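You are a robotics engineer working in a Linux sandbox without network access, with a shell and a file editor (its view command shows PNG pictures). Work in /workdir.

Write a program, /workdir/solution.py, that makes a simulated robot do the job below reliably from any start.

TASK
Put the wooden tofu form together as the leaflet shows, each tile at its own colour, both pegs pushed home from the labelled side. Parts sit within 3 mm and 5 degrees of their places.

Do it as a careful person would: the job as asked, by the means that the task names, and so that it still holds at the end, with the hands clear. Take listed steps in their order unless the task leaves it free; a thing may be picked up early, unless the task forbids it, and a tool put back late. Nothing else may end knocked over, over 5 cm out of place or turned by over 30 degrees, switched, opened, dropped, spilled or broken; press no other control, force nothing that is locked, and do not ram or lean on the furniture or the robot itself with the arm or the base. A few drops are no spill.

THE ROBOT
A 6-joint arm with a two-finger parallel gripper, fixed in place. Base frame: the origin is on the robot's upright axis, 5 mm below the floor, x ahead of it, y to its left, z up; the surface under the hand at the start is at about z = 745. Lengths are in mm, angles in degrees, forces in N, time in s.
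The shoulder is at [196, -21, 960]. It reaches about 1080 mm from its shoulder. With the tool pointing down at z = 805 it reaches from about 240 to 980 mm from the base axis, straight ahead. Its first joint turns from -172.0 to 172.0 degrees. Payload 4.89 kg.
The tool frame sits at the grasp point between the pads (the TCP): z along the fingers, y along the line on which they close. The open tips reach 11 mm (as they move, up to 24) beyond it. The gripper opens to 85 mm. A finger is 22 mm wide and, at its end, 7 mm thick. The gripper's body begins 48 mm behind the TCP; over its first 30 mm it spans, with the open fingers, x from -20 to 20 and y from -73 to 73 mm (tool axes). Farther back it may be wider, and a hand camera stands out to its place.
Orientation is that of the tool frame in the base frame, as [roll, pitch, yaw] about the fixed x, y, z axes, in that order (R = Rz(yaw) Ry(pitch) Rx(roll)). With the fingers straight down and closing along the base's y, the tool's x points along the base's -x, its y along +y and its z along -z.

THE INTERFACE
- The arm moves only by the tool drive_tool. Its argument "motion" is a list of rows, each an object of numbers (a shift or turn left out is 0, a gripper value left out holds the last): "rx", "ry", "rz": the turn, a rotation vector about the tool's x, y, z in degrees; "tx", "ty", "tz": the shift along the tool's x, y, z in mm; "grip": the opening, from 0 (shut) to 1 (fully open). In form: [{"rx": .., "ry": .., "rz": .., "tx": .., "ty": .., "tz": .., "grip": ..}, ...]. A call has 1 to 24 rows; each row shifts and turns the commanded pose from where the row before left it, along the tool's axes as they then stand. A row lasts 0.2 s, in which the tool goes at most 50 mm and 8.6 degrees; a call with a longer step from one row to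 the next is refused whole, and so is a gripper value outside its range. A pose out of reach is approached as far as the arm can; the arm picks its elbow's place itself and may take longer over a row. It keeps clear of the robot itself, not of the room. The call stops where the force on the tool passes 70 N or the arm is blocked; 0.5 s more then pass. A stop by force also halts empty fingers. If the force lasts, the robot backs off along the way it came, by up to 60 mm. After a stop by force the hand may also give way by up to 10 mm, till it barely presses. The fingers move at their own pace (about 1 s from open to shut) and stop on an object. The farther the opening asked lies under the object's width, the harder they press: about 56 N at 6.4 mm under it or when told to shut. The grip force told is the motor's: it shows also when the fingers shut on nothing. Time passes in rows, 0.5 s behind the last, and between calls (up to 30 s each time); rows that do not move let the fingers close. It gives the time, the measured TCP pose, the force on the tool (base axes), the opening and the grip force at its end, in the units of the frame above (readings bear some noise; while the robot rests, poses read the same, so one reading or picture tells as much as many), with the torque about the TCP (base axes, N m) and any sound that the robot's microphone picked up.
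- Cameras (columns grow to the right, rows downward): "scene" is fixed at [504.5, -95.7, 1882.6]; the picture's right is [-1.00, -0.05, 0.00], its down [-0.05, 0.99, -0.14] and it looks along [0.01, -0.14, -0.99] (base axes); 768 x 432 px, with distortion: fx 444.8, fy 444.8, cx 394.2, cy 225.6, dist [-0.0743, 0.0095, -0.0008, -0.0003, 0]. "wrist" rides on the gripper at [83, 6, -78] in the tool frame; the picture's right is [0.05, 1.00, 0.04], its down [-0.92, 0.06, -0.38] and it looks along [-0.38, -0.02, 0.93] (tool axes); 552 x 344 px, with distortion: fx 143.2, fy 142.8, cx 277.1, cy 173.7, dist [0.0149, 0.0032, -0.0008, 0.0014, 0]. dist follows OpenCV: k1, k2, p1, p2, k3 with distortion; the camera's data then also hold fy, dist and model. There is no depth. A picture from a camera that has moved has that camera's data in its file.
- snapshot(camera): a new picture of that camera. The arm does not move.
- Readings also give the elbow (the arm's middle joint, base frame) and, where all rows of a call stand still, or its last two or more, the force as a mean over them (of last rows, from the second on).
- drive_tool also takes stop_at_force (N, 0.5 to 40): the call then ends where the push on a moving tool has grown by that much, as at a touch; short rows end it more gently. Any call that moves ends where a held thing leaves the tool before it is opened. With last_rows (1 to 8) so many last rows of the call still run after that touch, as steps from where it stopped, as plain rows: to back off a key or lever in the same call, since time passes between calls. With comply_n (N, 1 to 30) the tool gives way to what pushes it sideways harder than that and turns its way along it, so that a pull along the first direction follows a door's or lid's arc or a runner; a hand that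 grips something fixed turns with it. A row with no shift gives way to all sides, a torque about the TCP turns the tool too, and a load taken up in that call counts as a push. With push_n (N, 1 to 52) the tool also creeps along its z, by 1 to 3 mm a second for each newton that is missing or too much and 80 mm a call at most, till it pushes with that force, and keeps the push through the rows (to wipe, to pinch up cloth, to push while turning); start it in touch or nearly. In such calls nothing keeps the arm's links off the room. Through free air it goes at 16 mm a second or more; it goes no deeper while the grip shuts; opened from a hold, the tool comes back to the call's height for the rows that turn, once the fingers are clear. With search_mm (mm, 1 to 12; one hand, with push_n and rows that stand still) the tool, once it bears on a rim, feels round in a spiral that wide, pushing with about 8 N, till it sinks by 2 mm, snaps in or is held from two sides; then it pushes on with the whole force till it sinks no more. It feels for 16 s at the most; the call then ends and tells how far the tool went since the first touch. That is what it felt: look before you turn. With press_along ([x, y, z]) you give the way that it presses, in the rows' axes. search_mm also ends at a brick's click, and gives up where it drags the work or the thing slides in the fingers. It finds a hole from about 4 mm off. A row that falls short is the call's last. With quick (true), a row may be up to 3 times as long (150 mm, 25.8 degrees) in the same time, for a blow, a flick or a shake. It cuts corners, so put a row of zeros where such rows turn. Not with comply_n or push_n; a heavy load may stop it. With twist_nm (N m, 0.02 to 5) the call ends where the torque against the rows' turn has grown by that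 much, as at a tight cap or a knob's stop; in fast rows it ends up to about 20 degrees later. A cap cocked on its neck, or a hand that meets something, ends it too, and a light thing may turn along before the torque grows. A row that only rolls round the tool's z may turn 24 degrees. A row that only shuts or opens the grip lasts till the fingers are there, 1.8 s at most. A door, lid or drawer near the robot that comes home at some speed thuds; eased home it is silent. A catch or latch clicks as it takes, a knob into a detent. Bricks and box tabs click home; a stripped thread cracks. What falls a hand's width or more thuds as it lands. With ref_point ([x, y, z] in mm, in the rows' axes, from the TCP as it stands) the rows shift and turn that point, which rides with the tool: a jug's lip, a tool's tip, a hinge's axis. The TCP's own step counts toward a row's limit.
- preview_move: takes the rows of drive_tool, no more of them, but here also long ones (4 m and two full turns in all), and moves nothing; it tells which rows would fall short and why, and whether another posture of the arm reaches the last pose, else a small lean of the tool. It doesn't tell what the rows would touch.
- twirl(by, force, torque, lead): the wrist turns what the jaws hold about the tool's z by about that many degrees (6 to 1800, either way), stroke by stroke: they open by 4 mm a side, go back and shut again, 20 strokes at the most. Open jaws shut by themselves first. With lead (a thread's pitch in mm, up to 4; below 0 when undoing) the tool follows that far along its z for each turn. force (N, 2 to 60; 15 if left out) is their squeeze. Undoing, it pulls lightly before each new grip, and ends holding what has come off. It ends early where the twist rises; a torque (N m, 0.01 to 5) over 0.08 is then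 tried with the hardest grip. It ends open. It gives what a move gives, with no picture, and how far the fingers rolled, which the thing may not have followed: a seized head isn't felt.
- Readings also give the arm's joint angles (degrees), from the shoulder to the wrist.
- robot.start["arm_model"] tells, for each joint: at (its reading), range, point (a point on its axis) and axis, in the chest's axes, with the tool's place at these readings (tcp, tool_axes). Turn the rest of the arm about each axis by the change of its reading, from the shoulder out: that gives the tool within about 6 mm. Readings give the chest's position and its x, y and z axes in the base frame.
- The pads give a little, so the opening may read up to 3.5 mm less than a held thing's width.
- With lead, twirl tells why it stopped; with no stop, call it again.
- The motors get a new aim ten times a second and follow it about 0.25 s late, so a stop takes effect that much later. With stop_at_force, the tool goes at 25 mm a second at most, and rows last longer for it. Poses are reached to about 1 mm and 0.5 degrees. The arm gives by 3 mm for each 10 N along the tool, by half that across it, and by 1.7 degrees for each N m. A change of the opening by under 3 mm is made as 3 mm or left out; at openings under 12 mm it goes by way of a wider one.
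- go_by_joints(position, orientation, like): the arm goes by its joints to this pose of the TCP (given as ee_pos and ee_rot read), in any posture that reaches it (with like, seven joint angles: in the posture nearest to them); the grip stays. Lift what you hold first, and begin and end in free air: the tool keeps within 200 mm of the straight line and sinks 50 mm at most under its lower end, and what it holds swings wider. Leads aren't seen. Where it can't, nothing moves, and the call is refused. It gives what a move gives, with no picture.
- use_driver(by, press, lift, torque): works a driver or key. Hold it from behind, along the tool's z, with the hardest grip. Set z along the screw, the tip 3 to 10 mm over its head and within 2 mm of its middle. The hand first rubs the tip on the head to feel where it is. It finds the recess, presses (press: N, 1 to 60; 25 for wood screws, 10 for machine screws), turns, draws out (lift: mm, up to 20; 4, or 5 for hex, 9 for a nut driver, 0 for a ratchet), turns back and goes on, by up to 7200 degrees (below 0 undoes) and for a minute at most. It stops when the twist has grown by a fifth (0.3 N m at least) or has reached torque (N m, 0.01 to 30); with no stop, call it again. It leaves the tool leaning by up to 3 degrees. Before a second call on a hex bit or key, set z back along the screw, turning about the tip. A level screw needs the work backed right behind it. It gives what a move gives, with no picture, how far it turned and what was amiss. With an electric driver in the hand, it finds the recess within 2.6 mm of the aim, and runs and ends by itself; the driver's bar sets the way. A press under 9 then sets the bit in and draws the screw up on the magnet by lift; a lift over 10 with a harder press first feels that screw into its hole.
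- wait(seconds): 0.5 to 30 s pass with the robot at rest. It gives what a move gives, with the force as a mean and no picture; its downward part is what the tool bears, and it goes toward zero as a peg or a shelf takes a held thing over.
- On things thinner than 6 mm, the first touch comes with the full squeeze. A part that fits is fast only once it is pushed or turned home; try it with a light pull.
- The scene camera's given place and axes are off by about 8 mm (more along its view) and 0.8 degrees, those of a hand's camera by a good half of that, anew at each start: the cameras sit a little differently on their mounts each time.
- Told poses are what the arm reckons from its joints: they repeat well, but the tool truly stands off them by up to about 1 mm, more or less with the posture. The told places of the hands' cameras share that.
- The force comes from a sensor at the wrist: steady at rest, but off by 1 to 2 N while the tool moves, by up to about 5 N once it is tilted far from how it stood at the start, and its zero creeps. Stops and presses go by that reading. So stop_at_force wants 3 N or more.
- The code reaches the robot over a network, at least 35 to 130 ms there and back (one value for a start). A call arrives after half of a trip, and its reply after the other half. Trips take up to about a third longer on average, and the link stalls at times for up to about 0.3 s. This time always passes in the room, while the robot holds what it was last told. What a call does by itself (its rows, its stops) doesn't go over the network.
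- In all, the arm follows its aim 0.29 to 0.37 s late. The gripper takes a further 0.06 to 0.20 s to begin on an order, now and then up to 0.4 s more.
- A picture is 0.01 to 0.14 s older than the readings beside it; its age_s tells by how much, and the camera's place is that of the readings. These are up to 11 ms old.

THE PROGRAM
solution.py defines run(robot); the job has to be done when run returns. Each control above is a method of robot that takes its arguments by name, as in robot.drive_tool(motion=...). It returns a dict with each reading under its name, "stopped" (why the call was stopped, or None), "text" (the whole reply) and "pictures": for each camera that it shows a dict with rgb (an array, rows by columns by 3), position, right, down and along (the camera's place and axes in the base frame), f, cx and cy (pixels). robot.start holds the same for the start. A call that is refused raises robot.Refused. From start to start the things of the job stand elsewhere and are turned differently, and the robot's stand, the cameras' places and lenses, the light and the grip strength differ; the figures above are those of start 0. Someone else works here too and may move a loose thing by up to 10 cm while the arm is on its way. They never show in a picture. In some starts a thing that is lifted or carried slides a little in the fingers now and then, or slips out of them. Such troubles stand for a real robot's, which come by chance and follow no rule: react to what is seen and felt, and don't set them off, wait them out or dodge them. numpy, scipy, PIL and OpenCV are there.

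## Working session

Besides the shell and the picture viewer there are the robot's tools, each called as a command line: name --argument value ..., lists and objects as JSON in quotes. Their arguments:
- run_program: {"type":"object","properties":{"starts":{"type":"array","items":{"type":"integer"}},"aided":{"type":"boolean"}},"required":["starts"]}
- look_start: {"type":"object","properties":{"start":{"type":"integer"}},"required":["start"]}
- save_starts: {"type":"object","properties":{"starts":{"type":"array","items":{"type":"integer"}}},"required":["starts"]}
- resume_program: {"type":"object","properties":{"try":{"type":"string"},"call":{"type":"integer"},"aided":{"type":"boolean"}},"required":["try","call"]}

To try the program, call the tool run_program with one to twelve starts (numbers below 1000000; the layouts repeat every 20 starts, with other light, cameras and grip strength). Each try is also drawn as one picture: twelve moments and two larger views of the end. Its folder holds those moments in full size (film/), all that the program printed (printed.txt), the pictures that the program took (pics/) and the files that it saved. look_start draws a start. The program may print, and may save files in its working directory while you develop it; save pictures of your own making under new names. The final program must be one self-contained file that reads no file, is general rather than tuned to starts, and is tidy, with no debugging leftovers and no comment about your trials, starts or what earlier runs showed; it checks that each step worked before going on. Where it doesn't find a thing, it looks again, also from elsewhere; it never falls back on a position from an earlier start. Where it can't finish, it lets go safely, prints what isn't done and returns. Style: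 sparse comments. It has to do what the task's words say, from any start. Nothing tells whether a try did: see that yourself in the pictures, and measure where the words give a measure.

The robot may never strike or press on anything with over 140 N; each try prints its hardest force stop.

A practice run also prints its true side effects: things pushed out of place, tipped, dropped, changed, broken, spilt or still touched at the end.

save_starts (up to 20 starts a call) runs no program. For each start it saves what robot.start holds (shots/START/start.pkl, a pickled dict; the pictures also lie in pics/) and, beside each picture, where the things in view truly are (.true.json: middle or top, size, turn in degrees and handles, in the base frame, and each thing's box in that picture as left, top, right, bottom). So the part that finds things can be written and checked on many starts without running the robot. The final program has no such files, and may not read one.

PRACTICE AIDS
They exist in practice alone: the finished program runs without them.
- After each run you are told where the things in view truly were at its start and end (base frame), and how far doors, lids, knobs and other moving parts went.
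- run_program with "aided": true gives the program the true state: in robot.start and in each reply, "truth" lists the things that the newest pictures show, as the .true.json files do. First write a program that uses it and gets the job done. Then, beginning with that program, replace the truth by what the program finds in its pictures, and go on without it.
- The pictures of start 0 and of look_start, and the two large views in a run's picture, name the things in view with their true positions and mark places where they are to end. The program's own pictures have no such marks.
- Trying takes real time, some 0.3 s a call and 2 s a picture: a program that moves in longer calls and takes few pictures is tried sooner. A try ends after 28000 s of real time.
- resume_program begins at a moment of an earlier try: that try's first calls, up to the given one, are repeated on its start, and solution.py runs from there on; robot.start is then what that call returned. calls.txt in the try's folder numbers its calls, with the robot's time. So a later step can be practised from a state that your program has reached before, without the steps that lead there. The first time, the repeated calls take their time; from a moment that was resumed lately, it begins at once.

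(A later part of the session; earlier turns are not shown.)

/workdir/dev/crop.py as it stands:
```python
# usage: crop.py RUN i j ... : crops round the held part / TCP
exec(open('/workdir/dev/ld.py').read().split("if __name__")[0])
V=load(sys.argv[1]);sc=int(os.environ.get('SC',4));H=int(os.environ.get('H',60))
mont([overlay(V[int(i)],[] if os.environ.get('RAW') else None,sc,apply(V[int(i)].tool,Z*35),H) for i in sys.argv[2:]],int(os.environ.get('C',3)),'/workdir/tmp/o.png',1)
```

run_program --starts '[0,1,4,6,8,9,11,14,15,16]' --aided true

```text
start 0: the program ran to its end; ended at 11161 s after 8193 calls; force stops 0; side effects: none; picture: runs/017_start0/film.png
truly, at the start (base frame, mm): mould base middle [625.0, -291.0, 813.0], turned -141.0 degrees; mould side middle [917.0, -118.0, 779.0], turned 42.0 degrees; mould side middle [890.0, -82.0, 779.0], turned 50.0 degrees; green pattern tile middle [192.0, -476.0, 762.0], turned 160.0 degrees; press block middle [596.0, -520.0, 775.0], turned 121.0 degrees; yellow pattern tile middle [367.0, -349.0, 768.0], turned -87.0 degrees; press block middle [349.0, -462.0, 783.0], turned 152.0 degrees; red pattern tile middle [282.0, -380.0, 760.0], turned -154.0 degrees; press block middle [284.0, -548.0, 783.0], turned -144.0 degrees; cross board middle [474.0, -529.0, 776.0], turned 36.0 degrees; cross board middle [446.0, -465.0, 776.0], turned 38.0 degrees; cross board middle [377.0, -599.0, 776.0], turned 42.0 degrees; cross board middle [324.0, -575.0, 776.0], turned 42.0 degrees; press bar middle [847.0, -31.0, 761.0], turned 54.0 degrees; locking peg middle [833.0, 149.0, 754.0], turned 172.0 degrees; locking peg middle [736.0, 31.0, 754.0], turned 157.0 degrees
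truly, at the end (base frame, mm): mould base middle [625.0, -291.0, 813.0], turned -141.0 degrees; mould side middle [604.0, -266.0, 792.0], turned 39.0 degrees; mould side middle [645.0, -315.0, 792.0], turned 39.0 degrees; green pattern tile middle [729.0, -439.0, 751.0], turned -51.0 degrees; press block middle [596.0, -520.0, 775.0], turned 121.0 degrees; yellow pattern tile middle [344.0, -748.0, 751.0], turned 39.0 degrees; press block middle [349.0, -462.0, 783.0], turned 152.0 degrees; red pattern tile middle [492.0, -674.0, 751.0], turned -51.0 degrees; press block middle [284.0, -548.0, 783.0], turned -144.0 degrees; cross board middle [600.0, -311.0, 795.0], turned -51.0 degrees; cross board middle [649.0, -271.0, 795.0], turned -50.0 degrees; cross board middle [698.0, -230.0, 795.0], turned -51.0 degrees; cross board middle [529.0, -453.0, 756.0], turned -52.0 degrees; press bar middle [847.0, -31.0, 761.0], turned 54.0 degrees; locking peg middle [833.0, 149.0, 754.0], turned 172.0 degrees; locking peg middle [736.0, 31.0, 754.0], turned 157.0 degrees
FAILED green tile
FAILED red tile
FAILED yellow tile
FAILED cross board
Not in place: green tile, red tile, yellow tile, cross board, press block, press block, press block, press bar, locking peg, locking peg
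filled 5 real 11130 cpu 326

start 1: the program ran to its end; ended at 2535 s after 1418 calls; force stops 0; side effects: none; picture: runs/017_start1/film.png
truly, at the start (base frame, mm): mould base middle [487.0, -431.0, 807.0], turned -44.0 degrees; mould side middle [338.0, -632.0, 777.0], turned 50.0 degrees; mould side middle [303.0, -602.0, 777.0], turned 50.0 degrees; green pattern tile middle [122.0, -542.0, 752.0], turned -157.0 degrees; press block middle [430.0, -653.0, 773.0], turned -143.0 degrees; yellow pattern tile middle [760.0, 3.0, 767.0], turned 9.0 degrees; press block middle [735.0, -78.0, 781.0], turned -118.0 degrees; red pattern tile middle [197.0, -424.0, 752.0], turned 67.0 degrees; press block middle [659.0, -126.0, 781.0], turned -83.0 degrees; cross board middle [842.0, -126.0, 774.0], turned 39.0 degrees; cross board middle [816.0, -94.0, 774.0], turned 64.0 degrees; cross board middle [741.0, -208.0, 774.0], turned 39.0 degrees; cross board middle [715.0, -176.0, 774.0], turned 39.0 degrees; press bar middle [245.0, -564.0, 761.0], turned 59.0 degrees; locking peg middle [690.0, 45.0, 755.0], turned -86.0 degrees; locking peg middle [555.0, -159.0, 755.0], turned -57.0 degrees
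truly, at the end (base frame, mm): mould base middle [488.0, -433.0, 807.0], turned -43.0 degrees; mould side middle [508.0, -413.0, 788.0], turned 136.0 degrees; mould side middle [469.0, -454.0, 788.0], turned 136.0 degrees; green pattern tile middle [448.0, -395.0, 771.0], turned 47.0 degrees; press block middle [430.0, -653.0, 773.0], turned -143.0 degrees; yellow pattern tile middle [488.0, -433.0, 771.0], turned -133.0 degrees; press block middle [735.0, -78.0, 781.0], turned -118.0 degrees; red pattern tile middle [528.0, -472.0, 771.0], turned -43.0 degrees; press block middle [659.0, -126.0, 781.0], turned -83.0 degrees; cross board middle [704.0, -362.0, 751.0], turned -29.0 degrees; cross board middle [468.0, -414.0, 791.0], turned -133.0 degrees; cross board middle [428.0, -376.0, 791.0], turned -134.0 degrees; cross board middle [508.0, -452.0, 791.0], turned -134.0 degrees; press bar middle [245.0, -564.0, 761.0], turned 59.0 degrees; locking peg middle [690.0, 45.0, 755.0], turned -86.0 degrees; mould leaflet middle [739.0, -636.0, 879.0], turned -128.0 degrees
FAILED cross board
Not in place: cross board, press block, press block, press block, press bar, locking peg, locking peg
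filled 8 real 2316 cpu 163

start 4: the program ran to its end; ended at 1575 s after 773 calls; force stops 0; side effects: mould cross0 was dropped, not set down; picture: runs/017_start4/film.png
truly, at the start (base frame, mm): mould base middle [605.0, -369.0, 812.0], turned -112.0 degrees; mould side middle [813.0, -111.0, 781.0], turned 48.0 degrees; mould side middle [777.0, -79.0, 781.0], turned 48.0 degrees; green pattern tile middle [105.0, -534.0, 755.0], turned 40.0 degrees; press block middle [479.0, -593.0, 777.0], turned -151.0 degrees; yellow pattern tile middle [308.0, -401.0, 770.0], turned 163.0 degrees; press block middle [314.0, -522.0, 784.0], turned 141.0 degrees; red pattern tile middle [241.0, -374.0, 755.0], turned 153.0 degrees; press block middle [243.0, -590.0, 784.0], turned 108.0 degrees; cross board middle [425.0, -548.0, 778.0], turned 52.0 degrees; cross board middle [403.0, -512.0, 778.0], turned 48.0 degrees; cross board middle [344.0, -642.0, 778.0], turned 48.0 degrees; cross board middle [311.0, -612.0, 778.0], turned 48.0 degrees; press bar middle [708.0, -29.0, 764.0], turned -124.0 degrees; locking peg middle [675.0, 74.0, 757.0], turned 173.0 degrees; locking peg middle [476.0, -189.0, 757.0], turned -126.0 degrees
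truly, at the end (base frame, mm): mould base middle [605.0, -369.0, 812.0], turned -112.0 degrees; mould side middle [653.0, -389.0, 779.0], turned -112.0 degrees; mould side middle [457.0, -321.0, 787.0], turned 158.0 degrees; green pattern tile middle [628.0, -315.0, 774.0], turned -112.0 degrees; press block middle [479.0, -593.0, 777.0], turned -151.0 degrees; yellow pattern tile middle [606.0, -369.0, 774.0], turned -22.0 degrees; press block middle [314.0, -522.0, 784.0], turned 141.0 degrees; red pattern tile middle [584.0, -424.0, 774.0], turned 158.0 degrees; press block middle [243.0, -590.0, 784.0], turned 108.0 degrees; cross board middle [353.0, -352.0, 754.0], turned -40.0 degrees; cross board middle [403.0, -512.0, 778.0], turned 48.0 degrees; cross board middle [344.0, -642.0, 778.0], turned 48.0 degrees; cross board middle [311.0, -612.0, 778.0], turned 48.0 degrees; press bar middle [708.0, -29.0, 764.0], turned -124.0 degrees; locking peg middle [675.0, 74.0, 757.0], turned 173.0 degrees; locking peg middle [476.0, -189.0, 757.0], turned -126.0 degrees
FAILED cross board
Not in place: cross board, cross board, cross board, cross board, press block, press block, press block, press bar, locking peg, locking peg
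filled 5 real 1738 cpu 331

start 6: the program ran to its end; ended at 1693 s after 874 calls; force stops 0; side effects: none; picture: runs/017_start6/film.png
truly, at the start (base frame, mm): mould base middle [743.0, -113.0, 798.0], turned -32.0 degrees; mould side middle [958.0, 105.0, 768.0], turned 62.0 degrees; mould side middle [916.0, 128.0, 768.0], turned 62.0 degrees; green pattern tile middle [448.0, -450.0, 757.0], turned -119.0 degrees; press block middle [405.0, -356.0, 764.0], turned -130.0 degrees; yellow pattern tile middle [547.0, -173.0, 742.0], turned 60.0 degrees; press block middle [571.0, -376.0, 771.0], turned -47.0 degrees; red pattern tile middle [484.0, -250.0, 742.0], turned -177.0 degrees; press block middle [512.0, -470.0, 771.0], turned 135.0 degrees; cross board middle [670.0, -402.0, 765.0], turned 61.0 degrees; cross board middle [640.0, -368.0, 765.0], turned 61.0 degrees; cross board middle [604.0, -520.0, 765.0], turned 61.0 degrees; cross board middle [566.0, -499.0, 765.0], turned 61.0 degrees; press bar middle [865.0, 155.0, 751.0], turned -126.0 degrees; locking peg middle [847.0, 263.0, 752.0], turned -79.0 degrees; locking peg middle [746.0, 185.0, 744.0], turned 144.0 degrees
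truly, at the end (base frame, mm): mould base middle [743.0, -113.0, 798.0], turned -32.0 degrees; mould side middle [728.0, -137.0, 779.0], turned -32.0 degrees; mould side middle [758.0, -88.0, 779.0], turned -32.0 degrees; green pattern tile middle [694.0, -82.0, 761.0], turned -32.0 degrees; press block middle [405.0, -356.0, 764.0], turned -130.0 degrees; yellow pattern tile middle [743.0, -112.0, 761.0], turned -121.0 degrees; red pattern tile middle [793.0, -143.0, 761.0], turned -122.0 degrees; press block middle [513.0, -470.0, 771.0], turned 134.0 degrees; cross board middle [719.0, -98.0, 782.0], turned -121.0 degrees; cross board middle [782.0, -343.0, 741.0], turned -25.0 degrees; cross board middle [669.0, -67.0, 782.0], turned 59.0 degrees; cross board middle [768.0, -128.0, 782.0], turned -121.0 degrees; press bar middle [865.0, 155.0, 751.0], turned -126.0 degrees; locking peg middle [847.0, 263.0, 752.0], turned -79.0 degrees; locking peg middle [746.0, 185.0, 744.0], turned 144.0 degrees; mould leaflet middle [1060.0, -311.0, 868.0], turned -123.0 degrees
FAILED cross board
Not in place: cross board, press block, press block, press block, press bar, locking peg, locking peg
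filled 8 real 1488 cpu 96

start 8: the program ran to its end; ended at 2241 s after 1072 calls; force stops 0; side effects: none; picture: runs/017_start8/film.png
truly, at the start (base frame, mm): mould base middle [505.0, -424.0, 801.0], turned -154.0 degrees; mould side middle [780.0, -274.0, 771.0], turned 30.0 degrees; mould side middle [757.0, -233.0, 771.0], turned 30.0 degrees; green pattern tile middle [10.0, -612.0, 746.0], turned 64.0 degrees; press block middle [383.0, -288.0, 767.0], turned -76.0 degrees; yellow pattern tile middle [230.0, -485.0, 761.0], turned 16.0 degrees; press block middle [181.0, -601.0, 775.0], turned 150.0 degrees; red pattern tile middle [102.0, -460.0, 746.0], turned -164.0 degrees; press block middle [112.0, -643.0, 775.0], turned 42.0 degrees; cross board middle [287.0, -615.0, 768.0], turned 39.0 degrees; cross board middle [274.0, -595.0, 768.0], turned 36.0 degrees; cross board middle [192.0, -706.0, 768.0], turned 36.0 degrees; cross board middle [168.0, -672.0, 768.0], turned 36.0 degrees; press bar middle [736.0, -205.0, 755.0], turned 30.0 degrees; locking peg middle [642.0, -93.0, 749.0], turned -14.0 degrees; locking peg middle [652.0, -163.0, 756.0], turned -31.0 degrees
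truly, at the end (base frame, mm): mould base middle [505.0, -424.0, 801.0], turned -154.0 degrees; mould side middle [517.0, -450.0, 782.0], turned 26.0 degrees; mould side middle [493.0, -399.0, 782.0], turned 26.0 degrees; green pattern tile middle [556.0, -400.0, 765.0], turned -154.0 degrees; press block middle [383.0, -288.0, 767.0], turned -76.0 degrees; yellow pattern tile middle [505.0, -424.0, 765.0], turned 116.0 degrees; press block middle [181.0, -601.0, 775.0], turned 149.0 degrees; red pattern tile middle [421.0, -668.0, 763.0], turned -78.0 degrees; press block middle [112.0, -643.0, 775.0], turned 42.0 degrees; cross board middle [581.0, -387.0, 785.0], turned 116.0 degrees; cross board middle [339.0, -750.0, 745.0], turned 110.0 degrees; cross board middle [530.0, -412.0, 785.0], turned -64.0 degrees; cross board middle [480.0, -436.0, 785.0], turned -64.0 degrees; press bar middle [736.0, -205.0, 755.0], turned 30.0 degrees; locking peg middle [642.0, -93.0, 749.0], turned -14.0 degrees; locking peg middle [652.0, -163.0, 756.0], turned -31.0 degrees
FAILED red tile
FAILED cross board
Not in place: red tile, cross board, press block, press block, press block, press bar, locking peg, locking peg
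filled 7 real 1899 cpu 102

start 9: the program ran to its end; ended at 1140 s after 661 calls; force stops 0; side effects: none; picture: runs/017_start9/film.png
truly, at the start (base frame, mm): mould base middle [675.0, -335.0, 806.0], turned -135.0 degrees; mould side middle [921.0, -126.0, 775.0], turned 45.0 degrees; mould side middle [899.0, -105.0, 775.0], turned 44.0 degrees; green pattern tile middle [179.0, -528.0, 749.0], turned 64.0 degrees; press block middle [693.0, -514.0, 771.0], turned 32.0 degrees; yellow pattern tile middle [366.0, -349.0, 749.0], turned 172.0 degrees; press block middle [434.0, -482.0, 779.0], turned -169.0 degrees; red pattern tile middle [301.0, -411.0, 749.0], turned 9.0 degrees; press block middle [321.0, -549.0, 779.0], turned 31.0 degrees; cross board middle [522.0, -546.0, 772.0], turned 39.0 degrees; cross board middle [495.0, -512.0, 772.0], turned 39.0 degrees; cross board middle [411.0, -638.0, 772.0], turned 40.0 degrees; cross board middle [390.0, -598.0, 772.0], turned 39.0 degrees; press bar middle [872.0, -68.0, 759.0], turned 47.0 degrees; locking peg middle [866.0, 12.0, 760.0], turned -39.0 degrees; locking peg middle [635.0, -112.0, 752.0], turned 55.0 degrees
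truly, at the end (base frame, mm): mould base middle [674.0, -335.0, 806.0], turned -135.0 degrees; mould side middle [695.0, -355.0, 787.0], turned 45.0 degrees; mould side middle [654.0, -314.0, 787.0], turned 45.0 degrees; green pattern tile middle [716.0, -294.0, 768.0], turned 135.0 degrees; press block middle [693.0, -514.0, 771.0], turned 32.0 degrees; yellow pattern tile middle [674.0, -336.0, 768.0], turned 45.0 degrees; press block middle [434.0, -482.0, 779.0], turned -169.0 degrees; red pattern tile middle [633.0, -376.0, 768.0], turned -45.0 degrees; press block middle [321.0, -549.0, 779.0], turned 31.0 degrees; cross board middle [654.0, -355.0, 790.0], turned -45.0 degrees; cross board middle [624.0, -386.0, 807.0], turned 28.0 degrees; cross board middle [695.0, -314.0, 790.0], turned -45.0 degrees; cross board middle [736.0, -273.0, 790.0], turned -45.0 degrees; press bar middle [872.0, -68.0, 759.0], turned 47.0 degrees; locking peg middle [866.0, 12.0, 760.0], turned -39.0 degrees; locking peg middle [635.0, -112.0, 752.0], turned 55.0 degrees
FAILED cross board
Not in place: cross board, press block, press block, press block, press bar, locking peg, locking peg
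filled 8 real 981 cpu 66

start 11: the program ran to its end; ended at 2275 s after 14667 calls; force stops 0; side effects: none; picture: runs/017_start11/film.png
truly, at the start (base frame, mm): mould base middle [576.0, -410.0, 794.0], turned -51.0 degrees; mould side middle [857.0, -224.0, 763.0], turned 41.0 degrees; mould side middle [825.0, -187.0, 763.0], turned 41.0 degrees; green pattern tile middle [192.0, -570.0, 749.0], turned -50.0 degrees; press block middle [756.0, -389.0, 759.0], turned -157.0 degrees; yellow pattern tile middle [341.0, -416.0, 747.0], turned -64.0 degrees; press block middle [356.0, -523.0, 767.0], turned -78.0 degrees; red pattern tile middle [247.0, -484.0, 747.0], turned 117.0 degrees; press block middle [245.0, -593.0, 767.0], turned 68.0 degrees; cross board middle [436.0, -600.0, 760.0], turned 36.0 degrees; cross board middle [413.0, -547.0, 760.0], turned 48.0 degrees; cross board middle [310.0, -684.0, 760.0], turned 47.0 degrees; cross board middle [293.0, -618.0, 760.0], turned 47.0 degrees; press bar middle [801.0, -143.0, 747.0], turned 44.0 degrees; locking peg middle [854.0, 68.0, 740.0], turned -107.0 degrees; locking peg middle [686.0, -47.0, 740.0], turned -122.0 degrees
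truly, at the end (base frame, mm): mould base middle [576.0, -410.0, 794.0], turned -51.0 degrees; mould side middle [599.0, -392.0, 775.0], turned -51.0 degrees; mould side middle [155.0, -715.0, 759.0], turned -128.0 degrees; green pattern tile middle [192.0, -570.0, 749.0], turned -50.0 degrees; press block middle [761.0, -394.0, 759.0], turned -160.0 degrees; yellow pattern tile middle [341.0, -416.0, 747.0], turned -64.0 degrees; press block middle [356.0, -523.0, 767.0], turned -78.0 degrees; red pattern tile middle [247.0, -484.0, 747.0], turned 117.0 degrees; press block middle [245.0, -593.0, 767.0], turned 68.0 degrees; cross board middle [436.0, -600.0, 760.0], turned 36.0 degrees; cross board middle [413.0, -547.0, 760.0], turned 48.0 degrees; cross board middle [310.0, -684.0, 760.0], turned 47.0 degrees; cross board middle [293.0, -618.0, 760.0], turned 47.0 degrees; press bar middle [801.0, -143.0, 747.0], turned 44.0 degrees; locking peg middle [854.0, 68.0, 740.0], turned -107.0 degrees; locking peg middle [686.0, -47.0, 740.0], turned -122.0 degrees
FAILED mould side
Not in place: mould side, green tile, red tile, yellow tile, cross board, cross board, cross board, cross board, press block, press block, press block, press bar, locking peg, locking peg
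filled 1 real 3653 cpu 145

start 14: the program ran to its end; ended at 3928 s after 2686 calls; force stops 0; side effects: none; picture: runs/017_start14/film.png
truly, at the start (base frame, mm): mould base middle [508.0, -253.0, 815.0], turned -32.0 degrees; mould side middle [724.0, -94.0, 782.0], turned 44.0 degrees; mould side middle [688.0, -57.0, 782.0], turned 44.0 degrees; green pattern tile middle [116.0, -557.0, 767.0], turned 6.0 degrees; press block middle [253.0, -268.0, 778.0], turned 133.0 degrees; yellow pattern tile middle [326.0, -317.0, 755.0], turned 107.0 degrees; press block middle [233.0, -481.0, 786.0], turned 137.0 degrees; red pattern tile middle [180.0, -413.0, 768.0], turned -56.0 degrees; press block middle [199.0, -578.0, 786.0], turned -87.0 degrees; cross board middle [377.0, -461.0, 779.0], turned 66.0 degrees; cross board middle [312.0, -443.0, 779.0], turned 62.0 degrees; cross board middle [316.0, -579.0, 779.0], turned 79.0 degrees; cross board middle [277.0, -559.0, 779.0], turned 64.0 degrees; press bar middle [655.0, -6.0, 765.0], turned 37.0 degrees; locking peg middle [669.0, 133.0, 766.0], turned 3.0 degrees; locking peg middle [563.0, 1.0, 766.0], turned -39.0 degrees
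truly, at the end (base frame, mm): mould base middle [497.0, -251.0, 815.0], turned -35.0 degrees; mould side middle [479.0, -276.0, 795.0], turned 145.0 degrees; mould side middle [515.0, -225.0, 795.0], turned 145.0 degrees; press block middle [497.0, -250.0, 811.0], turned -125.0 degrees; press block middle [548.0, -287.0, 811.0], turned -125.0 degrees; press block middle [447.0, -216.0, 811.0], turned 55.0 degrees; cross board middle [472.0, -233.0, 798.0], turned -125.0 degrees; cross board middle [573.0, -304.0, 798.0], turned -125.0 degrees; cross board middle [522.0, -268.0, 798.0], turned 55.0 degrees; cross board middle [421.0, -198.0, 798.0], turned 55.0 degrees; press bar middle [497.0, -252.0, 849.0], turned -35.0 degrees; locking peg middle [390.0, -174.0, 867.0], turned -35.0 degrees; locking peg middle [606.0, -324.0, 867.0], turned -35.0 degrees; mould leaflet middle [743.0, -506.0, 881.0], turned -123.0 degrees; mould tile board middle [258.0, -486.0, 759.0], turned -114.0 degrees; mould bar board middle [663.0, -31.0, 759.0], turned -136.0 degrees
The tofu form is put together.
filled 15 real 4393 cpu 94

start 15: the program ran to its end; ended at 1823 s after 1030 calls; force stops 0; side effects: none; picture: runs/017_start15/film.png
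truly, at the start (base frame, mm): mould base middle [594.0, -158.0, 812.0], turned 125.0 degrees; mould side middle [439.0, -452.0, 781.0], turned 48.0 degrees; mould side middle [403.0, -420.0, 781.0], turned 48.0 degrees; green pattern tile middle [150.0, -407.0, 755.0], turned 143.0 degrees; press block middle [176.0, -523.0, 777.0], turned 149.0 degrees; yellow pattern tile middle [383.0, -252.0, 762.0], turned 112.0 degrees; press block middle [760.0, 131.0, 784.0], turned 62.0 degrees; red pattern tile middle [253.0, -306.0, 755.0], turned 136.0 degrees; press block middle [703.0, 28.0, 784.0], turned 133.0 degrees; cross board middle [867.0, 92.0, 778.0], turned 58.0 degrees; cross board middle [831.0, 115.0, 778.0], turned 58.0 degrees; cross board middle [795.0, -22.0, 778.0], turned 58.0 degrees; cross board middle [758.0, 1.0, 778.0], turned 58.0 degrees; press bar middle [369.0, -378.0, 764.0], turned 53.0 degrees; locking peg middle [728.0, 239.0, 766.0], turned -85.0 degrees; locking peg middle [561.0, 80.0, 758.0], turned 33.0 degrees
truly, at the end (base frame, mm): mould base middle [651.0, -183.0, 812.0], turned 122.0 degrees; mould side middle [676.0, -168.0, 792.0], turned -58.0 degrees; mould side middle [627.0, -199.0, 792.0], turned -58.0 degrees; press block middle [682.0, -232.0, 808.0], turned 32.0 degrees; press block middle [652.0, -183.0, 807.0], turned -58.0 degrees; press block middle [621.0, -134.0, 807.0], turned -58.0 degrees; cross board middle [698.0, -256.0, 795.0], turned 32.0 degrees; cross board middle [605.0, -110.0, 795.0], turned 32.0 degrees; cross board middle [636.0, -159.0, 795.0], turned 32.0 degrees; cross board middle [667.0, -208.0, 795.0], turned 33.0 degrees; press bar middle [651.0, -183.0, 843.0], turned -58.0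 degrees; locking peg middle [715.0, -289.0, 860.0], turned 122.0 degrees; locking peg middle [584.0, -80.0, 860.0], turned 122.0 degrees; mould tile board middle [754.0, 84.0, 759.0], turned -122.0 degrees
The tofu form is put together.
filled 15 real 1748 cpu 68

start 16: the program ran to its end; ended at 4975 s after 2816 calls; force stops 0; side effects: none; picture: runs/017_start16/film.png
truly, at the start (base frame, mm): mould base middle [666.0, -260.0, 807.0], turned -117.0 degrees; mould side middle [948.0, -48.0, 775.0], turned 54.0 degrees; mould side middle [908.0, -18.0, 775.0], turned 54.0 degrees; green pattern tile middle [254.0, -467.0, 748.0], turned 96.0 degrees; press block middle [300.0, -384.0, 771.0], turned 150.0 degrees; yellow pattern tile middle [409.0, -305.0, 759.0], turned 143.0 degrees; press block middle [442.0, -451.0, 779.0], turned -53.0 degrees; red pattern tile middle [360.0, -422.0, 764.0], turned -122.0 degrees; press block middle [365.0, -503.0, 779.0], turned -35.0 degrees; cross board middle [545.0, -457.0, 772.0], turned 58.0 degrees; cross board middle [508.0, -433.0, 772.0], turned 85.0 degrees; cross board middle [472.0, -574.0, 772.0], turned 58.0 degrees; cross board middle [430.0, -564.0, 772.0], turned 48.0 degrees; press bar middle [851.0, 31.0, 758.0], turned 44.0 degrees; locking peg middle [834.0, 74.0, 759.0], turned -77.0 degrees; locking peg middle [631.0, -110.0, 751.0], turned 173.0 degrees
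truly, at the end (base frame, mm): mould base middle [671.0, -257.0, 807.0], turned -118.0 degrees; mould side middle [645.0, -243.0, 787.0], turned -118.0 degrees; mould side middle [697.0, -271.0, 787.0], turned -118.0 degrees; green pattern tile middle [662.0, -526.0, 767.0], turned 0.0 degrees; press block middle [699.0, -204.0, 791.0], turned -118.0 degrees; press block middle [643.0, -309.0, 803.0], turned 62.0 degrees; press block middle [671.0, -256.0, 802.0], turned 62.0 degrees; cross board middle [657.0, -283.0, 790.0], turned -28.0 degrees; cross board middle [685.0, -231.0, 790.0], turned 152.0 degrees; cross board middle [713.0, -178.0, 790.0], turned 152.0 degrees; cross board middle [629.0, -335.0, 790.0], turned -28.0 degrees; press bar middle [672.0, -256.0, 839.0], turned -118.0 degrees; locking peg middle [733.0, -146.0, 857.0], turned -118.0 degrees; locking peg middle [613.0, -369.0, 857.0], turned -118.0 degrees; mould leaflet middle [890.0, -531.0, 875.0], turned -126.0 degrees; mould tile board middle [429.0, -465.0, 752.0], turned -122.0 degrees
FAILED green tile
FAILED red tile
Not in place: green tile, red tile
filled 13 real 5533 cpu 550
```

```bash
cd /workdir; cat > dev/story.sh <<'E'
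# story.sh RUN from_s to_s
awk -v a=$2 -v b=$3 '{t=$1+0} t>=a&&t<=b' /workdir/runs/$1/notes.txt | grep -E "DROP|PRINT|detour|  plan|  seen|put down|stock|stopped|relief${4:+|$4}" | sed -e 's/\[vs truth//; s/-0\. /0 /g; s/0\. /0 /g; s/  */ /g' | cut -c1-${W:-130}
E
sh dev/story.sh 017_start0 300 1900 | head -70
```

```text
478s p58 PRINT green tile: it doesn't go in
493s p59 put down -0.42 [0 0 1.] 0.01 [-0.2 -0.5 1.3]
506s p61 seen 0.99 [0 0 1.] 0.00 0.93 [ 0.68 1.3 -0.01] y-0.3 t0/0]
506s p61 plan 2.04 66.94 [ 0 0 22.07] 0.00
530s p63 relief 26.45 26.45
739s p73 PRINT green tile: it doesn't go in
754s p74 put down 0.16 [ 0 0 1.] 0.15 [ 0.5 -0.7 0.6]
767s p76 seen 0.99 [ 0 0 1.] 0.00 0.42 [ 0.6 0.7 -0.52] y0.1 t0/0]
767s p76 plan 2.04 66.94 [ 0 0 22.07] 0.00
788s p78 relief 7.48 7.48
995s p88 PRINT green tile: it doesn't go in
1010s p89 put down 0.14 [ 0 0 1.] 0.01 [ 0.7 -0.8 1.1]
1022s p91 seen 0.99 [ 0 0 1.] 0.00 0.82 [ 1.09 1.13 -0.12] y-0.4 t0/0]
1022s p91 plan 2.04 66.94 [ 0 0 22.07] 0.00
1044s p93 relief 5.19 5.19
1048s p94 relief 5.50 5.43
1051s p95 relief 1.90 4.50
1054s p96 relief 6.15 6.13
1265s p106 PRINT green tile: it doesn't go in
1280s p107 put down 0.17 [0 0 1.] 0.40 [0 0 1.]
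1293s p109 seen 1.00 [ 0 0 1.] 0.00 0.99 [1.14 1.42 0.05] y-0.2 t0/0]
1293s p109 plan 2.04 66.94 [ 0 0 22.07] 0.00
1314s p111 relief 7.98 7.98
1529s p121 PRINT green tile: it doesn't go in
1544s p122 put down 0.14 [0 0 1.] 0.10 [ 0.2 -1. 0.9]
1556s p124 seen 0.99 [ 0 0 1.] 0.00 0.70 [ 0.69 0.99 -0.24] y0.0 t0/0]
1556s p124 plan 2.04 66.94 [ 0 0 22.07] 0.00
1578s p126 relief 6.67 6.67
1793s p136 PRINT green tile: it doesn't go in
1807s p137 put down 0.63 [0 0 1.] 0.20 [ 0.4 -0.6 1.7]
1820s p139 seen 0.99 [ 0 0 1.] 0.00 0.66 [ 1. 1.59 -0.28] y-0.1 t0/0]
1820s p139 plan 2.04 66.94 [ 0 0 22.07] 0.00
1841s p141 relief 6.01 6.01
```

```bash
cd /workdir && awk '{t=$1+0} t<=480' runs/017_start0/notes.txt | grep -v "aligned" | cut -c1-150 | awk 'NR<60 || NR%4==0' | head -75; python3 dev/crop.py 017_start0 50 53 57 >/dev/null
```

```text
15s p4 base -25.69 2.54 2.51
70s p22 calibrated 0.93 6 304.56 743.76 [ 4.89 -1.78 10.05 -0.34 0.04 -0.23] -27.04
70s p22 stock ba96 si97 si95 cr99 cr95 cr95 cr94 bl99 bl98 bl100 pe100 pe100 ti99 ti94 ti99
70s p22 mould side
89s p24   seen 0.98 [-0. 0. 1.] 0.01 9.24 [vs truth [0.31 0.97 0.26] y0.0 t0/0]
89s p24   plan 0.20 26.50 [ 0. 0. 55.81] 0.00
101s p25   pre-grasp 0.95 [vs truth [0.27 0.97 0. ] y-0.0 t0/0]
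106s p25   at grasp [-0.06 -0.64 0.55 0.01 -0.1 0.27]
108s p25   gap 10.40 10.50 56.00 [0.22 0.06 0.27]
115s p26   held 0.16 0.79 0.79 [-0.3 0.02 0. -0. 0.01]
115s p26   base 0.91 0.91 [ 0.19 0.04 -0.08 -0.06]
122s p27   held 0.16 0.76 0.76 [-0.1 -0.01 0. -0. 0.02]
122s p27   base 0.93 0.87 [-0.18 -0.51 -0.02 0.09]
131s p27   feel 0 [ 0.36 -0.33 5. ] [0.4 0.39 1. ] [ 0.3 -1.1 -0.2] [ 0.03 -0.03 -0.06]
134s p27   seated [-0.25 -0.52 0.38] [-0.25 0.2 0.61] [ 0.7 -0.3 -0.2] [0.07 0.11 0.01]
144s p29   base 0.93 0.86 [ 0.06 0.4 -0.06 -0.07]
144s p29   merits [1.94 1.84]
144s p29   inspect 0.92 [-0.02 -0.55 0.13 -0.22 -0.04 -0.05] [vs truth [ 1.21 0.33 -0.82] y0.2 t0/0]
144s p29 mould side
149s p31   seen 0.99 [-0. -0. 1.] 0.00 8.49 [vs truth [ 0.77 1.4 -0.49] y0.2 t0/0]
149s p31   plan 0.20 26.50 [ 0. 0. 55.81] 0.00
158s p32   pre-grasp 0.94 [vs truth [ 0.86 1.56 -0.5 ] y0.3 t0/0]
163s p32   at grasp [ 0.14 -0.37 -0.05 -0.21 -0.1 -0.15]
165s p32   gap 10.40 10.50 55.70 [-0.21 -0.37 0.55]
172s p33   held 0.16 0.83 0.83 [-0.36 -0.05 -0. -0. 0.04]
172s p33   base 0.91 0.90 [-0.09 0.09 -0.04 -0. ]
180s p34   held 0.16 0.80 0.80 [ 0.03 0.02 -0. 0. -0.03]
180s p34   base 0.96 0.91 [-0.17 -0.47 0.12 0.02]
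187s p34   feel 0 [-0.1 -0.05 4.09] [-0.09 -0.02 2.39] [ 0.2 -0.9 -0.2] [ 0.05 0.02 -0.03]
190s p34   seated [-0.62 0.19 0.12] [-0.62 0.21 -0.04] [-0.2 -0.4 3.6] [0.12 0. 0. ]
200s p36   base 0.89 0.85 [ 0.21 0.28 -0.1 -0.06]
200s p36   merits [1.85 1.75]
200s p36   inspect 0.84 [-0.45 0.2 0.05 0.5 0.12 0.03] [vs truth [ 0.83 0.13 -0.88] y0.3 t0/0]
200s p36 green tile
207s p38   seen 0.99 [ 0. -0. 1.] 13.74 4.26 [vs truth [ 0.29 -0.3 0.52] y1.3 t14/14]
207s p38   plan 2.03 66.94 [ 0. 0. 22.07] 0.00
219s p39   pre-grasp 0.99 [vs truth [ 0.17 -0.5 -0.31] y1.2 t13/14]
223s p39   at grasp [ 0.18 0.14 -0.85 0.02 -0.25 0.01]
225s p39   gap 50.90 50.94 53.90 [0.36 0.01 0.86]
229s p40   held 0.16 0.84 0.84 [-0.32 0.04 0. -0. 0.07]
229s p40   relief 26.74 26.74
234s p40 DROP 15 22 -0.00
234s p40 SOUND heard: thud
239s p40 PRINT green tile: it slipped out of the fingers
239s p40 green tile
252s p44   base 0.87 0.84 [0.16 0.07 0.05 0.02]
252s p44 stock False tile 0.97 [-0. 0. 1.] [vs truth [ 1.09 -0.08 -0.78] y0.1 t0/0]
259s p46   seen 0.98 [-0. 0. 1.] 0.00 27.41 [vs truth [ 0.96 -0.34 -0.53] y0.5 t0/0]
259s p46   plan 8.71 66.94 [ 0. 8.4 29.43] 0.00
270s p47   pre-grasp 0.99 [vs truth [ 1.05 0.05 -0.86] y0.2 t0/0]
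274s p47   at grasp [-0.3 -0.45 -0.14 -0.1 0.2 -0.23]
276s p47   gap 50.90 50.94 53.80 [ 0.29 -0.23 0.41]
281s p48   held 0.16 0.85 0.85 [-0.46 0.04 -0. -0. 0.06]
281s p48   relief 9.58 9.58
284s p49   held 0.16 0.84 0.84 [-0.1 -0.02 -0. -0. 0.07]
284s p49   base 0.96 0.83 [-0.4 -0.01 0.14 0.04]
290s p50   held 0.16 0.84 0.84 [-0.02 0.03 -0. -0. 0.07]
290s p50   base 0.98 0.78 [0.01 0.13 0.46 0.03]
296s p50   feel 0 [ 0.15 0.51 45.32] [ 0.15 0.51 45.32] [ 0. -0.3 0.4] [0.05 0.05 0.02]
305s p50   feel 1 [-0.45 0.87 45.52] [-0.45 0.87 45.52] [0.5 0. 0.8] [0.03 0.07 0.01]
317s p51   feel 3 [-0.01 0.54 45.97] [-0.01 0.54 45.97] [ 0.3 -0.2 0.7] [0.04 0.06 0. ]
336s p52   base 0.97 0.76 [ 0.1 0.1 0.08 -0.01]
355s p53   held 0.16 0.78 0.78 [ 0.46 0.05 -0. -0. -0.02]
373s p53   feel 11 [ 0.44 1.68 46.05] [ 0.44 1.68 46.05] [ 0.4 -0.5 0.6] [0.08 0.06 0. ]
389s p54   feel 13 [ 1.39 0.25 45.68] [ 1.39 0.25 45.68] [ 0.3 -0.1 0.7] [0.03 0.04 0.01]
403s p55   feel 15 [-0.1 -1.17 45.81] [-0.1 -1.17 45.81] [ 0.1 -0.2 0.8] [0.05 0.01 0.01]
420s p56   base 0.98 0.76 [-0.11 0.06 0.14 0. ]
444s p57   held 0.16 0.84 0.84 [-0.13 0.02 -0. -0. 0.07]
460s p57   feel 23 [ 0.48 -1.39 46.06] [ 0.48 -1.39 46.06] [ 0.3 -0.2 0.9] [0.03 0.05 0.01]
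473s p58   feel 25 [-1.68 -0.57 45.82] [-1.68 -0.57 45.82] [ 0. -0.1 1.2] [0.02 0. 0.01]
```

View /workdir/tmp/o.png

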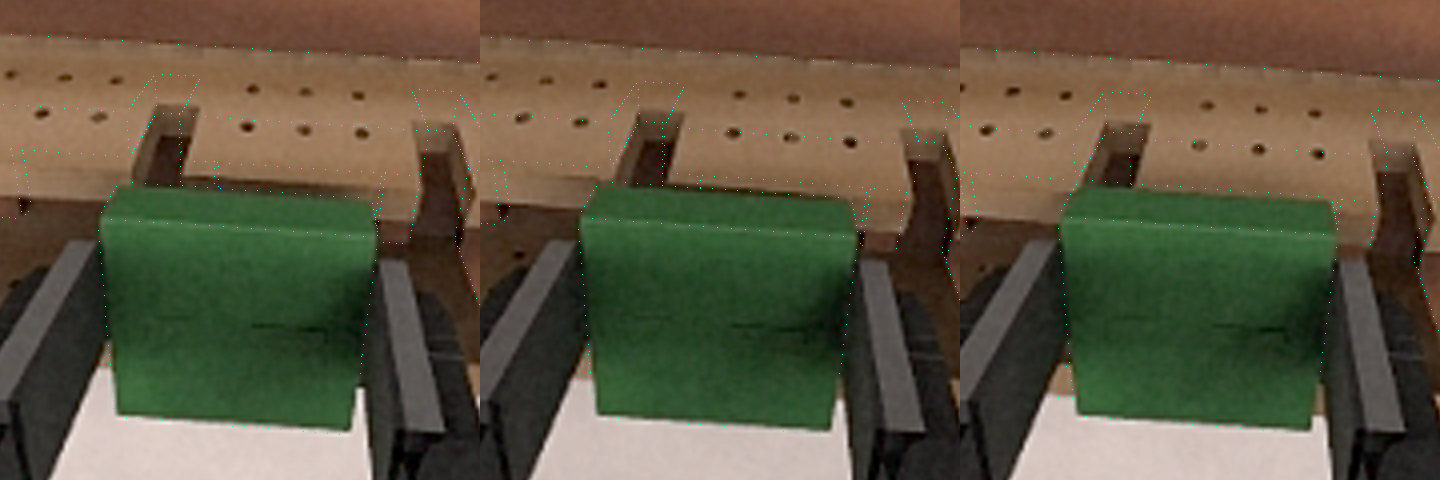

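```bash
cd /workdir; for s in 1 6; do echo == $s; t=$(grep DROP runs/017_start$s/notes.txt | tail -1 | cut -ds -f1); sh dev/story.sh 017_start$s $t 9999 | head -24; done; echo == 9;  t=$(grep DROP runs/017_start9/notes.txt | tail -1 | cut -ds -f1); sh dev/story.sh 017_start9 $t 9999 | head -12
```

```text
== 1
1876s p230 DROP 3 27 -10.98
1881s p230 PRINT cross board: it slipped out of the fingers
1893s p234 stock True cross 0.92 [0 1. -0.] [-0.09 -0.53 0.32] y0.3 t12/102]
1899s p236 seen 0.95 [ 0 1. -0.] 12.57 -0.42 [-0.23 -0.34 0.1 ] y0.5 t13/102]
1899s p236 detour 11.86 56.91 [ 3.12 21.2 20.45 -15.7 119.27 -119.27] [(20.0), (15.0)] [0 1. 0.] [ 714.93 -345.08 751.13]
1939s p238 put down -0.32 [0 1. -0.] 0.22 [ 1. -0.6 1.4]
1952s p240 seen 0.98 [0 1. 0.] 0.00 -0.06 [-0.22 -0.23 0.08] y-0.2 t0/90]
1952s p240 detour 9.39 56.91 [ 0 17.67 20.45 0 -127.28 127.28] [(0.0), (0.0)] [0 1. 0.] [ 714.93 -345.08 751.97]
1988s p242 put down -0.00 [0 1. 0.] 0.01 [ 0.3 -0.4 1.4]
2000s p244 seen 0.99 [ 0 1. -0.] 0.00 -0.29 [ 0.54 0.09 -0.15] y-0.1 t0/90]
2000s p244 detour 9.61 56.91 [ 5.86 20.61 20.45 -8.09 123.4 -123.4 ] [(8.0), (7.0)] [0 1. 0.] [ 714.93 -345.08 751.13]
2037s p246 put down -0.47 [0 1. 0.] 0.19 [1.3 0.2 1. ]
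2050s p248 seen 0.97 [ 0 1. -0.] 0.00 0.01 [ 0.57 -0.43 0.14] y-0.4 t0/90]
2050s p248 detour 9.31 56.91 [ 0 17.67 20.45 0 -127.28 127.28] [(0.0), (0.0)] [0 1. 0.] [ 714.93 -345.08 751.97]
2087s p250 put down -0.20 [ 0 1. -0.] 0.10 [ 0.5 -0.3 1.3]
2099s p252 seen 0.99 [0 1. 0.] 0.00 0.11 [ 0.24 -0.31 0.25] y-0.3 t0/90]
2099s p252 detour 9.20 56.91 [ 0 17.67 20.45 0 -127.28 127.28] [(0.0), (0.0)] [0 1. 0.] [ 714.93 -345.08 751.97]
2136s p254 put down 0.03 [0 1. 0.] 0.10 [ 0.2 -0.2 1.1]
2148s p256 seen 0.98 [0 1. 0.] 0.00 -0.03 [0.35 0.34 0.1 ] y-0.0 t0/90]
2148s p256 detour 9.36 56.91 [ 0 17.67 20.45 0 -127.28 127.28] [(0.0), (0.0)] [0 1. 0.] [ 714.93 -345.08 751.97]
2185s p258 put down 0.31 [0 1. 0.] 0.30 [ 1.6 -0.9 1.6]
2197s p260 seen 0.99 [0 1. 0.] 0.00 0.43 [0.55 0.18 0.56] y-0.2 t0/90]
2197s p260 detour 8.93 56.91 [ 0 17.67 20.45 0 -127.28 127.28] [(0.0), (0.0)] [0 1. 0.] [ 714.93 -345.08 751.97]
2234s p262 put down 0.17 [ 0 1. -0.] 0.14 [0.5 0.7 1.2]
== 6
779s p108 DROP 24 28 33.23
784s p108 PRINT cross board: it slipped out of the fingers
795s p112 stock True cross 0.93 [0 1. 0.] [-0.17 -0.11 -0.03] y-0.3 t0/90]
803s p114 seen 0.86 [0 1. 0.] 0.00 67.27 [-0.28 -0.07 -0.13] y-0.3 t0/90]
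803s p114 detour 13.60 50.69 [ 0 17.63 9.45 69.28 69.28 -69.28] [(0.0), (0.0)] [0 1. 0.] [ 763.46 -334.21 740.6 ]
849s p116 put down -0.07 [0 1. 0.] 0.10 [1. 0.1 2.2]
862s p118 stock True cross 0.92 [ 0 1. -0.] [ 1.56 0.93 -3.52] y-0.5 t0/90]
862s p118 seen 0.92 [0 0 1.] 0.00 7.99 [-0.02 -0.51 -0.03] y-0.4 t0/0]
862s p118 plan 0.20 25.63 [ 0 0 45.49] 0.00
932s p125 seen 0.93 [ 0 0 1.] 0.00 7.53 [-0.79 -0.53 -0.5 ] y-0.3 t0/0]
932s p125 plan 2.33 25.63 [47.71 0 45.49] 0.00
991s p132 seen 0.83 [0 1. -0.] 0.00 -0.13 [-0.06 -0.59 -0.53] y-0.2 t0/90]
991s p132 detour 9.33 58.38 [ 0 17.45 21.19 90 0 0 ] [(0.0), (0.0)] [0 1. 0.] [ 773.52 -362.41 741.34]
1032s p134 put down -0.20 [0 1. 0.] 0.10 [-0.1 -0.6 1.6]
1045s p136 seen 0.98 [0 1. 0.] 0.00 -0.45 [-0.07 -0.43 -0.85] y-0.4 t0/90]
1045s p136 detour 9.60 58.38 [-5.89 20.4 21.19 89.86 -5.89 -5.89] [(8.0), (8.0)] [0 1. 0.] [ 773.52 -362.41 740.6 ]
1083s p138 put down -0.05 [0 1. 0.] 0.07 [ 0.8 -0.3 1.5]
1095s p140 seen 0.98 [0 1. 0.] 0.00 0.07 [-0.17 -0.68 -0.33] y-0.5 t0/90]
1095s p140 detour 9.12 58.38 [ 0 17.45 21.19 90 0 0 ] [(0.0), (0.0)] [0 1. 0.] [ 773.52 -362.41 741.34]
1133s p142 put down -0.09 [0 1. 0.] 0.10 [0 0 1.4]
1146s p144 seen 0.89 [0 1. -0.] 0.00 0.02 [ 0.1 -0.32 -0.38] y-0.6 t0/90]
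1146s p144 detour 9.17 58.38 [ 0 17.45 21.19 90 0 0 ] [(0.0), (0.0)] [0 1. 0.] [ 773.52 -362.41 741.34]
1183s p146 put down -0.16 [0 1. -0.] 0.14 [ 0.4 -0.5 1.3]
1196s p148 seen 0.99 [0 1. 0.] 0.00 -0.48 [-0.18 -0.83 -0.88] y0.4 t0/90]
== 9
798s p107 DROP 8 16 -0.00
802s p107 PRINT cross board: it slipped out of the fingers
825s p113 stock True cross 0.70 [0 1. -0.] [ 283.05 -108.22 -10.55] y-72.6 t19/0]
825s p113 seen 0.92 [0 0 1.] 0.00 7.52 [-0.26 -0.87 -0.66] y0.4 t0/0]
825s p113 plan 2.18 25.70 [47.96 0 45.65] 0.00
888s p120 stock False cross 0.81 [0 0 1.] [ 57.62 -288.12 -39. ] y10.4 t0/44]
888s p120 seen 0.34 [0 1. -0.] 18.76 -2.37 [ 49.05 -320.22 -45.55] y-61.6 t19/44]
892s p122 seen 0.80 [0 0 1.] 6.98 4.37 [ 58.18 -287.94 -33.19] y11.2 t7/44]
892s p122 detour 2.54 25.70 [ -1.71 2.31 45.01 0.99 171.87 -15.04] [(8.0), (12.0)] [0 0 1.] [ 217.48 -661.49 742.47]
907s p123 PRINT cross board: it is no longer where it was
914s p125 seen 0.75 [0 0 1.] 11.27 -7.11 [ 65.05 -295.37 -41.49] y8.8 t11/44]
914s p125 detour 3.23 25.70 [ -1.71 2.31 45.01 0.99 171.87 -15.04] [(19.0), (12.0)] [0 0 1.] [ 217.48 -661.49 742.47]
```

```bash
cd /workdir; for s in 8; do echo == $s; t=$(grep "PRINT red tile: it slip" runs/017_start$s/notes.txt | head -1 | cut -ds -f1); sh dev/story.sh 017_start$s $t 9999 | head -16; done; s=16;echo == $s; t=$(grep "PRINT green tile: it slip" runs/017_start$s/notes.txt | head -1 | cut -ds -f1); sh dev/story.sh 017_start$s $t 9999 | head -50
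```

```text
== 8
385s p57 PRINT red tile: it slipped out of the fingers
397s p61 stock False tile 1.00 [0 0 1.] [ 81.64 25.09 -14.6 ] y-2.8 t0/0]
402s p63 seen 1.00 [0 0 1.] 0.00 0.97 [ 81.55 25.1 -14.42] y-2.5 t0/0]
402s p63 plan 2.01 61.46 [ 0 0 22.88] 0.00
428s p65 relief 2.66 2.66
435s p66 relief 3.40 3.22
438s p67 relief 2.44 2.45
441s p68 relief 4.47 4.13
444s p69 relief 2.60 4.59
446s p70 relief 2.58 3.41
459s p71 put down 4.60 [ 0 0 -1.] 0.00 [-0.3 -0.4 -0.1]
470s p73 seen 1.00 [0 0 -1.] 0.00 1.17 [0.67 0.21 0.79] y-0.4 t0/180]
470s p73 detour 10.89 61.46 [ -7.4 0 -13.8 0 45. 0 ] [(45.0), (45.0)] [-1. 0 0.] [ 418.79 -663.49 762.72]
518s p75 put down 0.67 [-1. 0 -0.] 0.22 [ 1.2 -1.2 0.7]
532s p77 seen 0.99 [-1. 0 0.] 0.00 0.68 [ 0.31 -0.21 0.4 ] y-29.4 t0/90]
532s p77 detour 8.01 61.46 [-10.38 0 4.26 0 82.5 0 ] [(8.0), (8.0)] [-1. 0 0.] [ 418.79 -663.49 762.72]
== 16
251s p40 PRINT green tile: it slipped out of the fingers
264s p44 stock True tile 0.86 [0 1. 0.] [-0.23 -0.53 0.75] y15.3 t8/92]
270s p46 seen 0.86 [0 1. 0.] 7.61 20.12 [ 0.17 -0.56 0.66] y14.9 t8/92]
270s p46 detour 9.71 64.01 [ 0 30.42 14.44 69.28 69.28 -69.28] [(8.0), (0.0)] [0 1. 0.] [ 657.11 -523.34 766.49]
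320s p48 put down 0.75 [0 1. 0.] 0.11 [-0.3 -0.4 0.7]
333s p50 seen 0.99 [0 1. 0.] 0.00 1.08 [-0.36 0.26 0.57] y0.6 t0/90]
333s p50 detour 8.00 64.01 [ 0 9.95 4.63 63.73 63.73 -72.67] [(8.0), (8.0)] [0 1. 0.] [ 657.11 -523.34 766.49]
369s p52 put down 0.90 [ 0 1. -0.] 0.14 [-0.5 -0.5 0.6]
381s p54 seen 0.99 [0 1. 0.] 0.00 0.74 [-0.22 -0.16 0.24] y-0.7 t0/90]
381s p54 detour 8.00 64.01 [ 0 9.95 4.63 63.73 63.73 -72.67] [(8.0), (8.0)] [0 1. 0.] [ 657.11 -523.34 766.49]
418s p56 put down 0.44 [0 1. 0.] 0.01 [-0.6 -0.9 1.1]
431s p58 seen 1.00 [0 1. 0.] 0.00 0.88 [-0.12 -0.12 0.38] y-36.0 t0/90]
431s p58 detour 8.00 64.01 [ 0 9.95 4.63 63.73 63.73 -72.67] [(8.0), (8.0)] [0 1. 0.] [ 657.11 -523.34 766.49]
467s p60 put down 0.49 [0 1. 0.] 0.10 [-0.1 -0.5 0.9]
480s p62 seen 0.99 [0 1. 0.] 0.00 1.17 [ 0.06 -0.27 0.66] y14.2 t0/90]
480s p62 detour 8.00 64.01 [ 0 9.95 4.63 63.73 63.73 -72.67] [(8.0), (8.0)] [0 1. 0.] [ 657.11 -523.34 766.49]
516s p64 put down 0.77 [0 1. 0.] 0.20 [-1.1 -1. 1.3]
529s p66 seen 1.00 [0 1. 0.] 0.00 0.93 [0.01 0.47 0.42] y0.6 t0/90]
529s p66 detour 8.00 64.01 [ 0 9.95 4.63 63.73 63.73 -72.67] [(8.0), (8.0)] [0 1. 0.] [ 657.11 -523.34 766.49]
565s p68 put down 0.92 [0 1. 0.] 0.01 [-0.7 -0.8 1.5]
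578s p70 seen 0.99 [0 1. 0.] 0.00 0.49 [-0.19 0.36 -0.01] y4.0 t0/90]
578s p70 detour 8.00 64.01 [ 0 9.95 4.63 63.73 63.73 -72.67] [(8.0), (8.0)] [0 1. 0.] [ 657.11 -523.34 766.49]
615s p72 put down 0.82 [0 1. 0.] 0.01 [-0.9 -0.4 1.1]
628s p74 seen 0.99 [0 1. 0.] 0.00 0.73 [ 0.08 -0.55 0.22] y-38.6 t0/90]
628s p74 detour 8.00 64.01 [ 0 9.95 4.63 63.73 63.73 -72.67] [(8.0), (8.0)] [0 1. 0.] [ 657.11 -523.34 766.49]
664s p76 put down 0.59 [0 1. 0.] 0.10 [-1.3 -0.1 1.4]
677s p78 seen 0.99 [0 1. 0.] 0.00 0.55 [-0.3 -0.51 0.04] y-37.6 t0/90]
677s p78 detour 8.00 64.01 [ 0 9.95 4.63 63.73 63.73 -72.67] [(8.0), (8.0)] [0 1. 0.] [ 657.11 -523.34 766.49]
714s p80 put down 0.45 [0 1. -0.] 0.23 [-0.8 -1.4 1.4]
726s p82 seen 0.99 [0 1. 0.] 0.00 1.07 [-0.2 0.22 0.56] y28.2 t0/90]
726s p82 detour 8.00 64.01 [ 0 9.95 4.63 63.73 63.73 -72.67] [(8.0), (8.0)] [0 1. 0.] [ 657.11 -523.34 766.49]
764s p84 put down 0.39 [0 1. 0.] 0.20 [-1.4 -0.7 1.5]
776s p86 seen 1.00 [0 1. 0.] 0.00 0.41 [-0.44 -0.74 -0.1 ] y33.2 t0/90]
776s p86 detour 8.00 64.01 [ 0 9.95 4.63 63.73 63.73 -72.67] [(8.0), (8.0)] [0 1. 0.] [ 657.11 -523.34 766.49]
813s p88 put down 0.65 [0 1. 0.] 0.13 [-0.9 -0.7 1.5]
826s p90 seen 0.99 [0 1. 0.] 0.00 1.13 [ 0.15 -0.02 0.62] y0.4 t0/90]
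826s p90 detour 8.00 64.01 [ 0 9.95 4.63 63.73 63.73 -72.67] [(8.0), (8.0)] [0 1. 0.] [ 657.11 -523.34 766.49]
862s p92 put down 0.59 [0 1. 0.] 0.19 [-0.9 -0.4 1.5]
874s p94 seen 0.99 [0 1. 0.] 0.00 0.99 [-0.04 0.08 0.48] y19.0 t0/90]
874s p94 detour 8.00 64.01 [ 0 9.95 4.63 63.73 63.73 -72.67] [(8.0), (8.0)] [0 1. 0.] [ 657.11 -523.34 766.49]
910s p96 put down 0.64 [0 1. 0.] 0.00 [-2.2 -0.9 1.3]
914s p96 PRINT FAILED green tile
923s p98 stock True tile 0.99 [0 1. 0.] [ 0.98 -1.33 -1.82] y-41.6 t0/90]
923s p98 seen 0.99 [0 0 1.] 0.00 15.85 [-0.16 -0.53 0.27] y-0.1 t0/0]
923s p98 plan 2.03 64.01 [ 0 0 22.52] 0.00
947s p100 relief 11.34 11.34
954s p100 DROP 15 17 46.79
958s p100 PRINT red tile: it slipped out of the fingers
972s p104 stock False tile 0.97 [0 0 1.] [-0.24 0.2 -0.05] y0.4 t11/10]
978s p106 seen 0.86 [0 0 1.] 11.11 19.24 [0.05 0.27 0.22] y0.1 t11/10]
```

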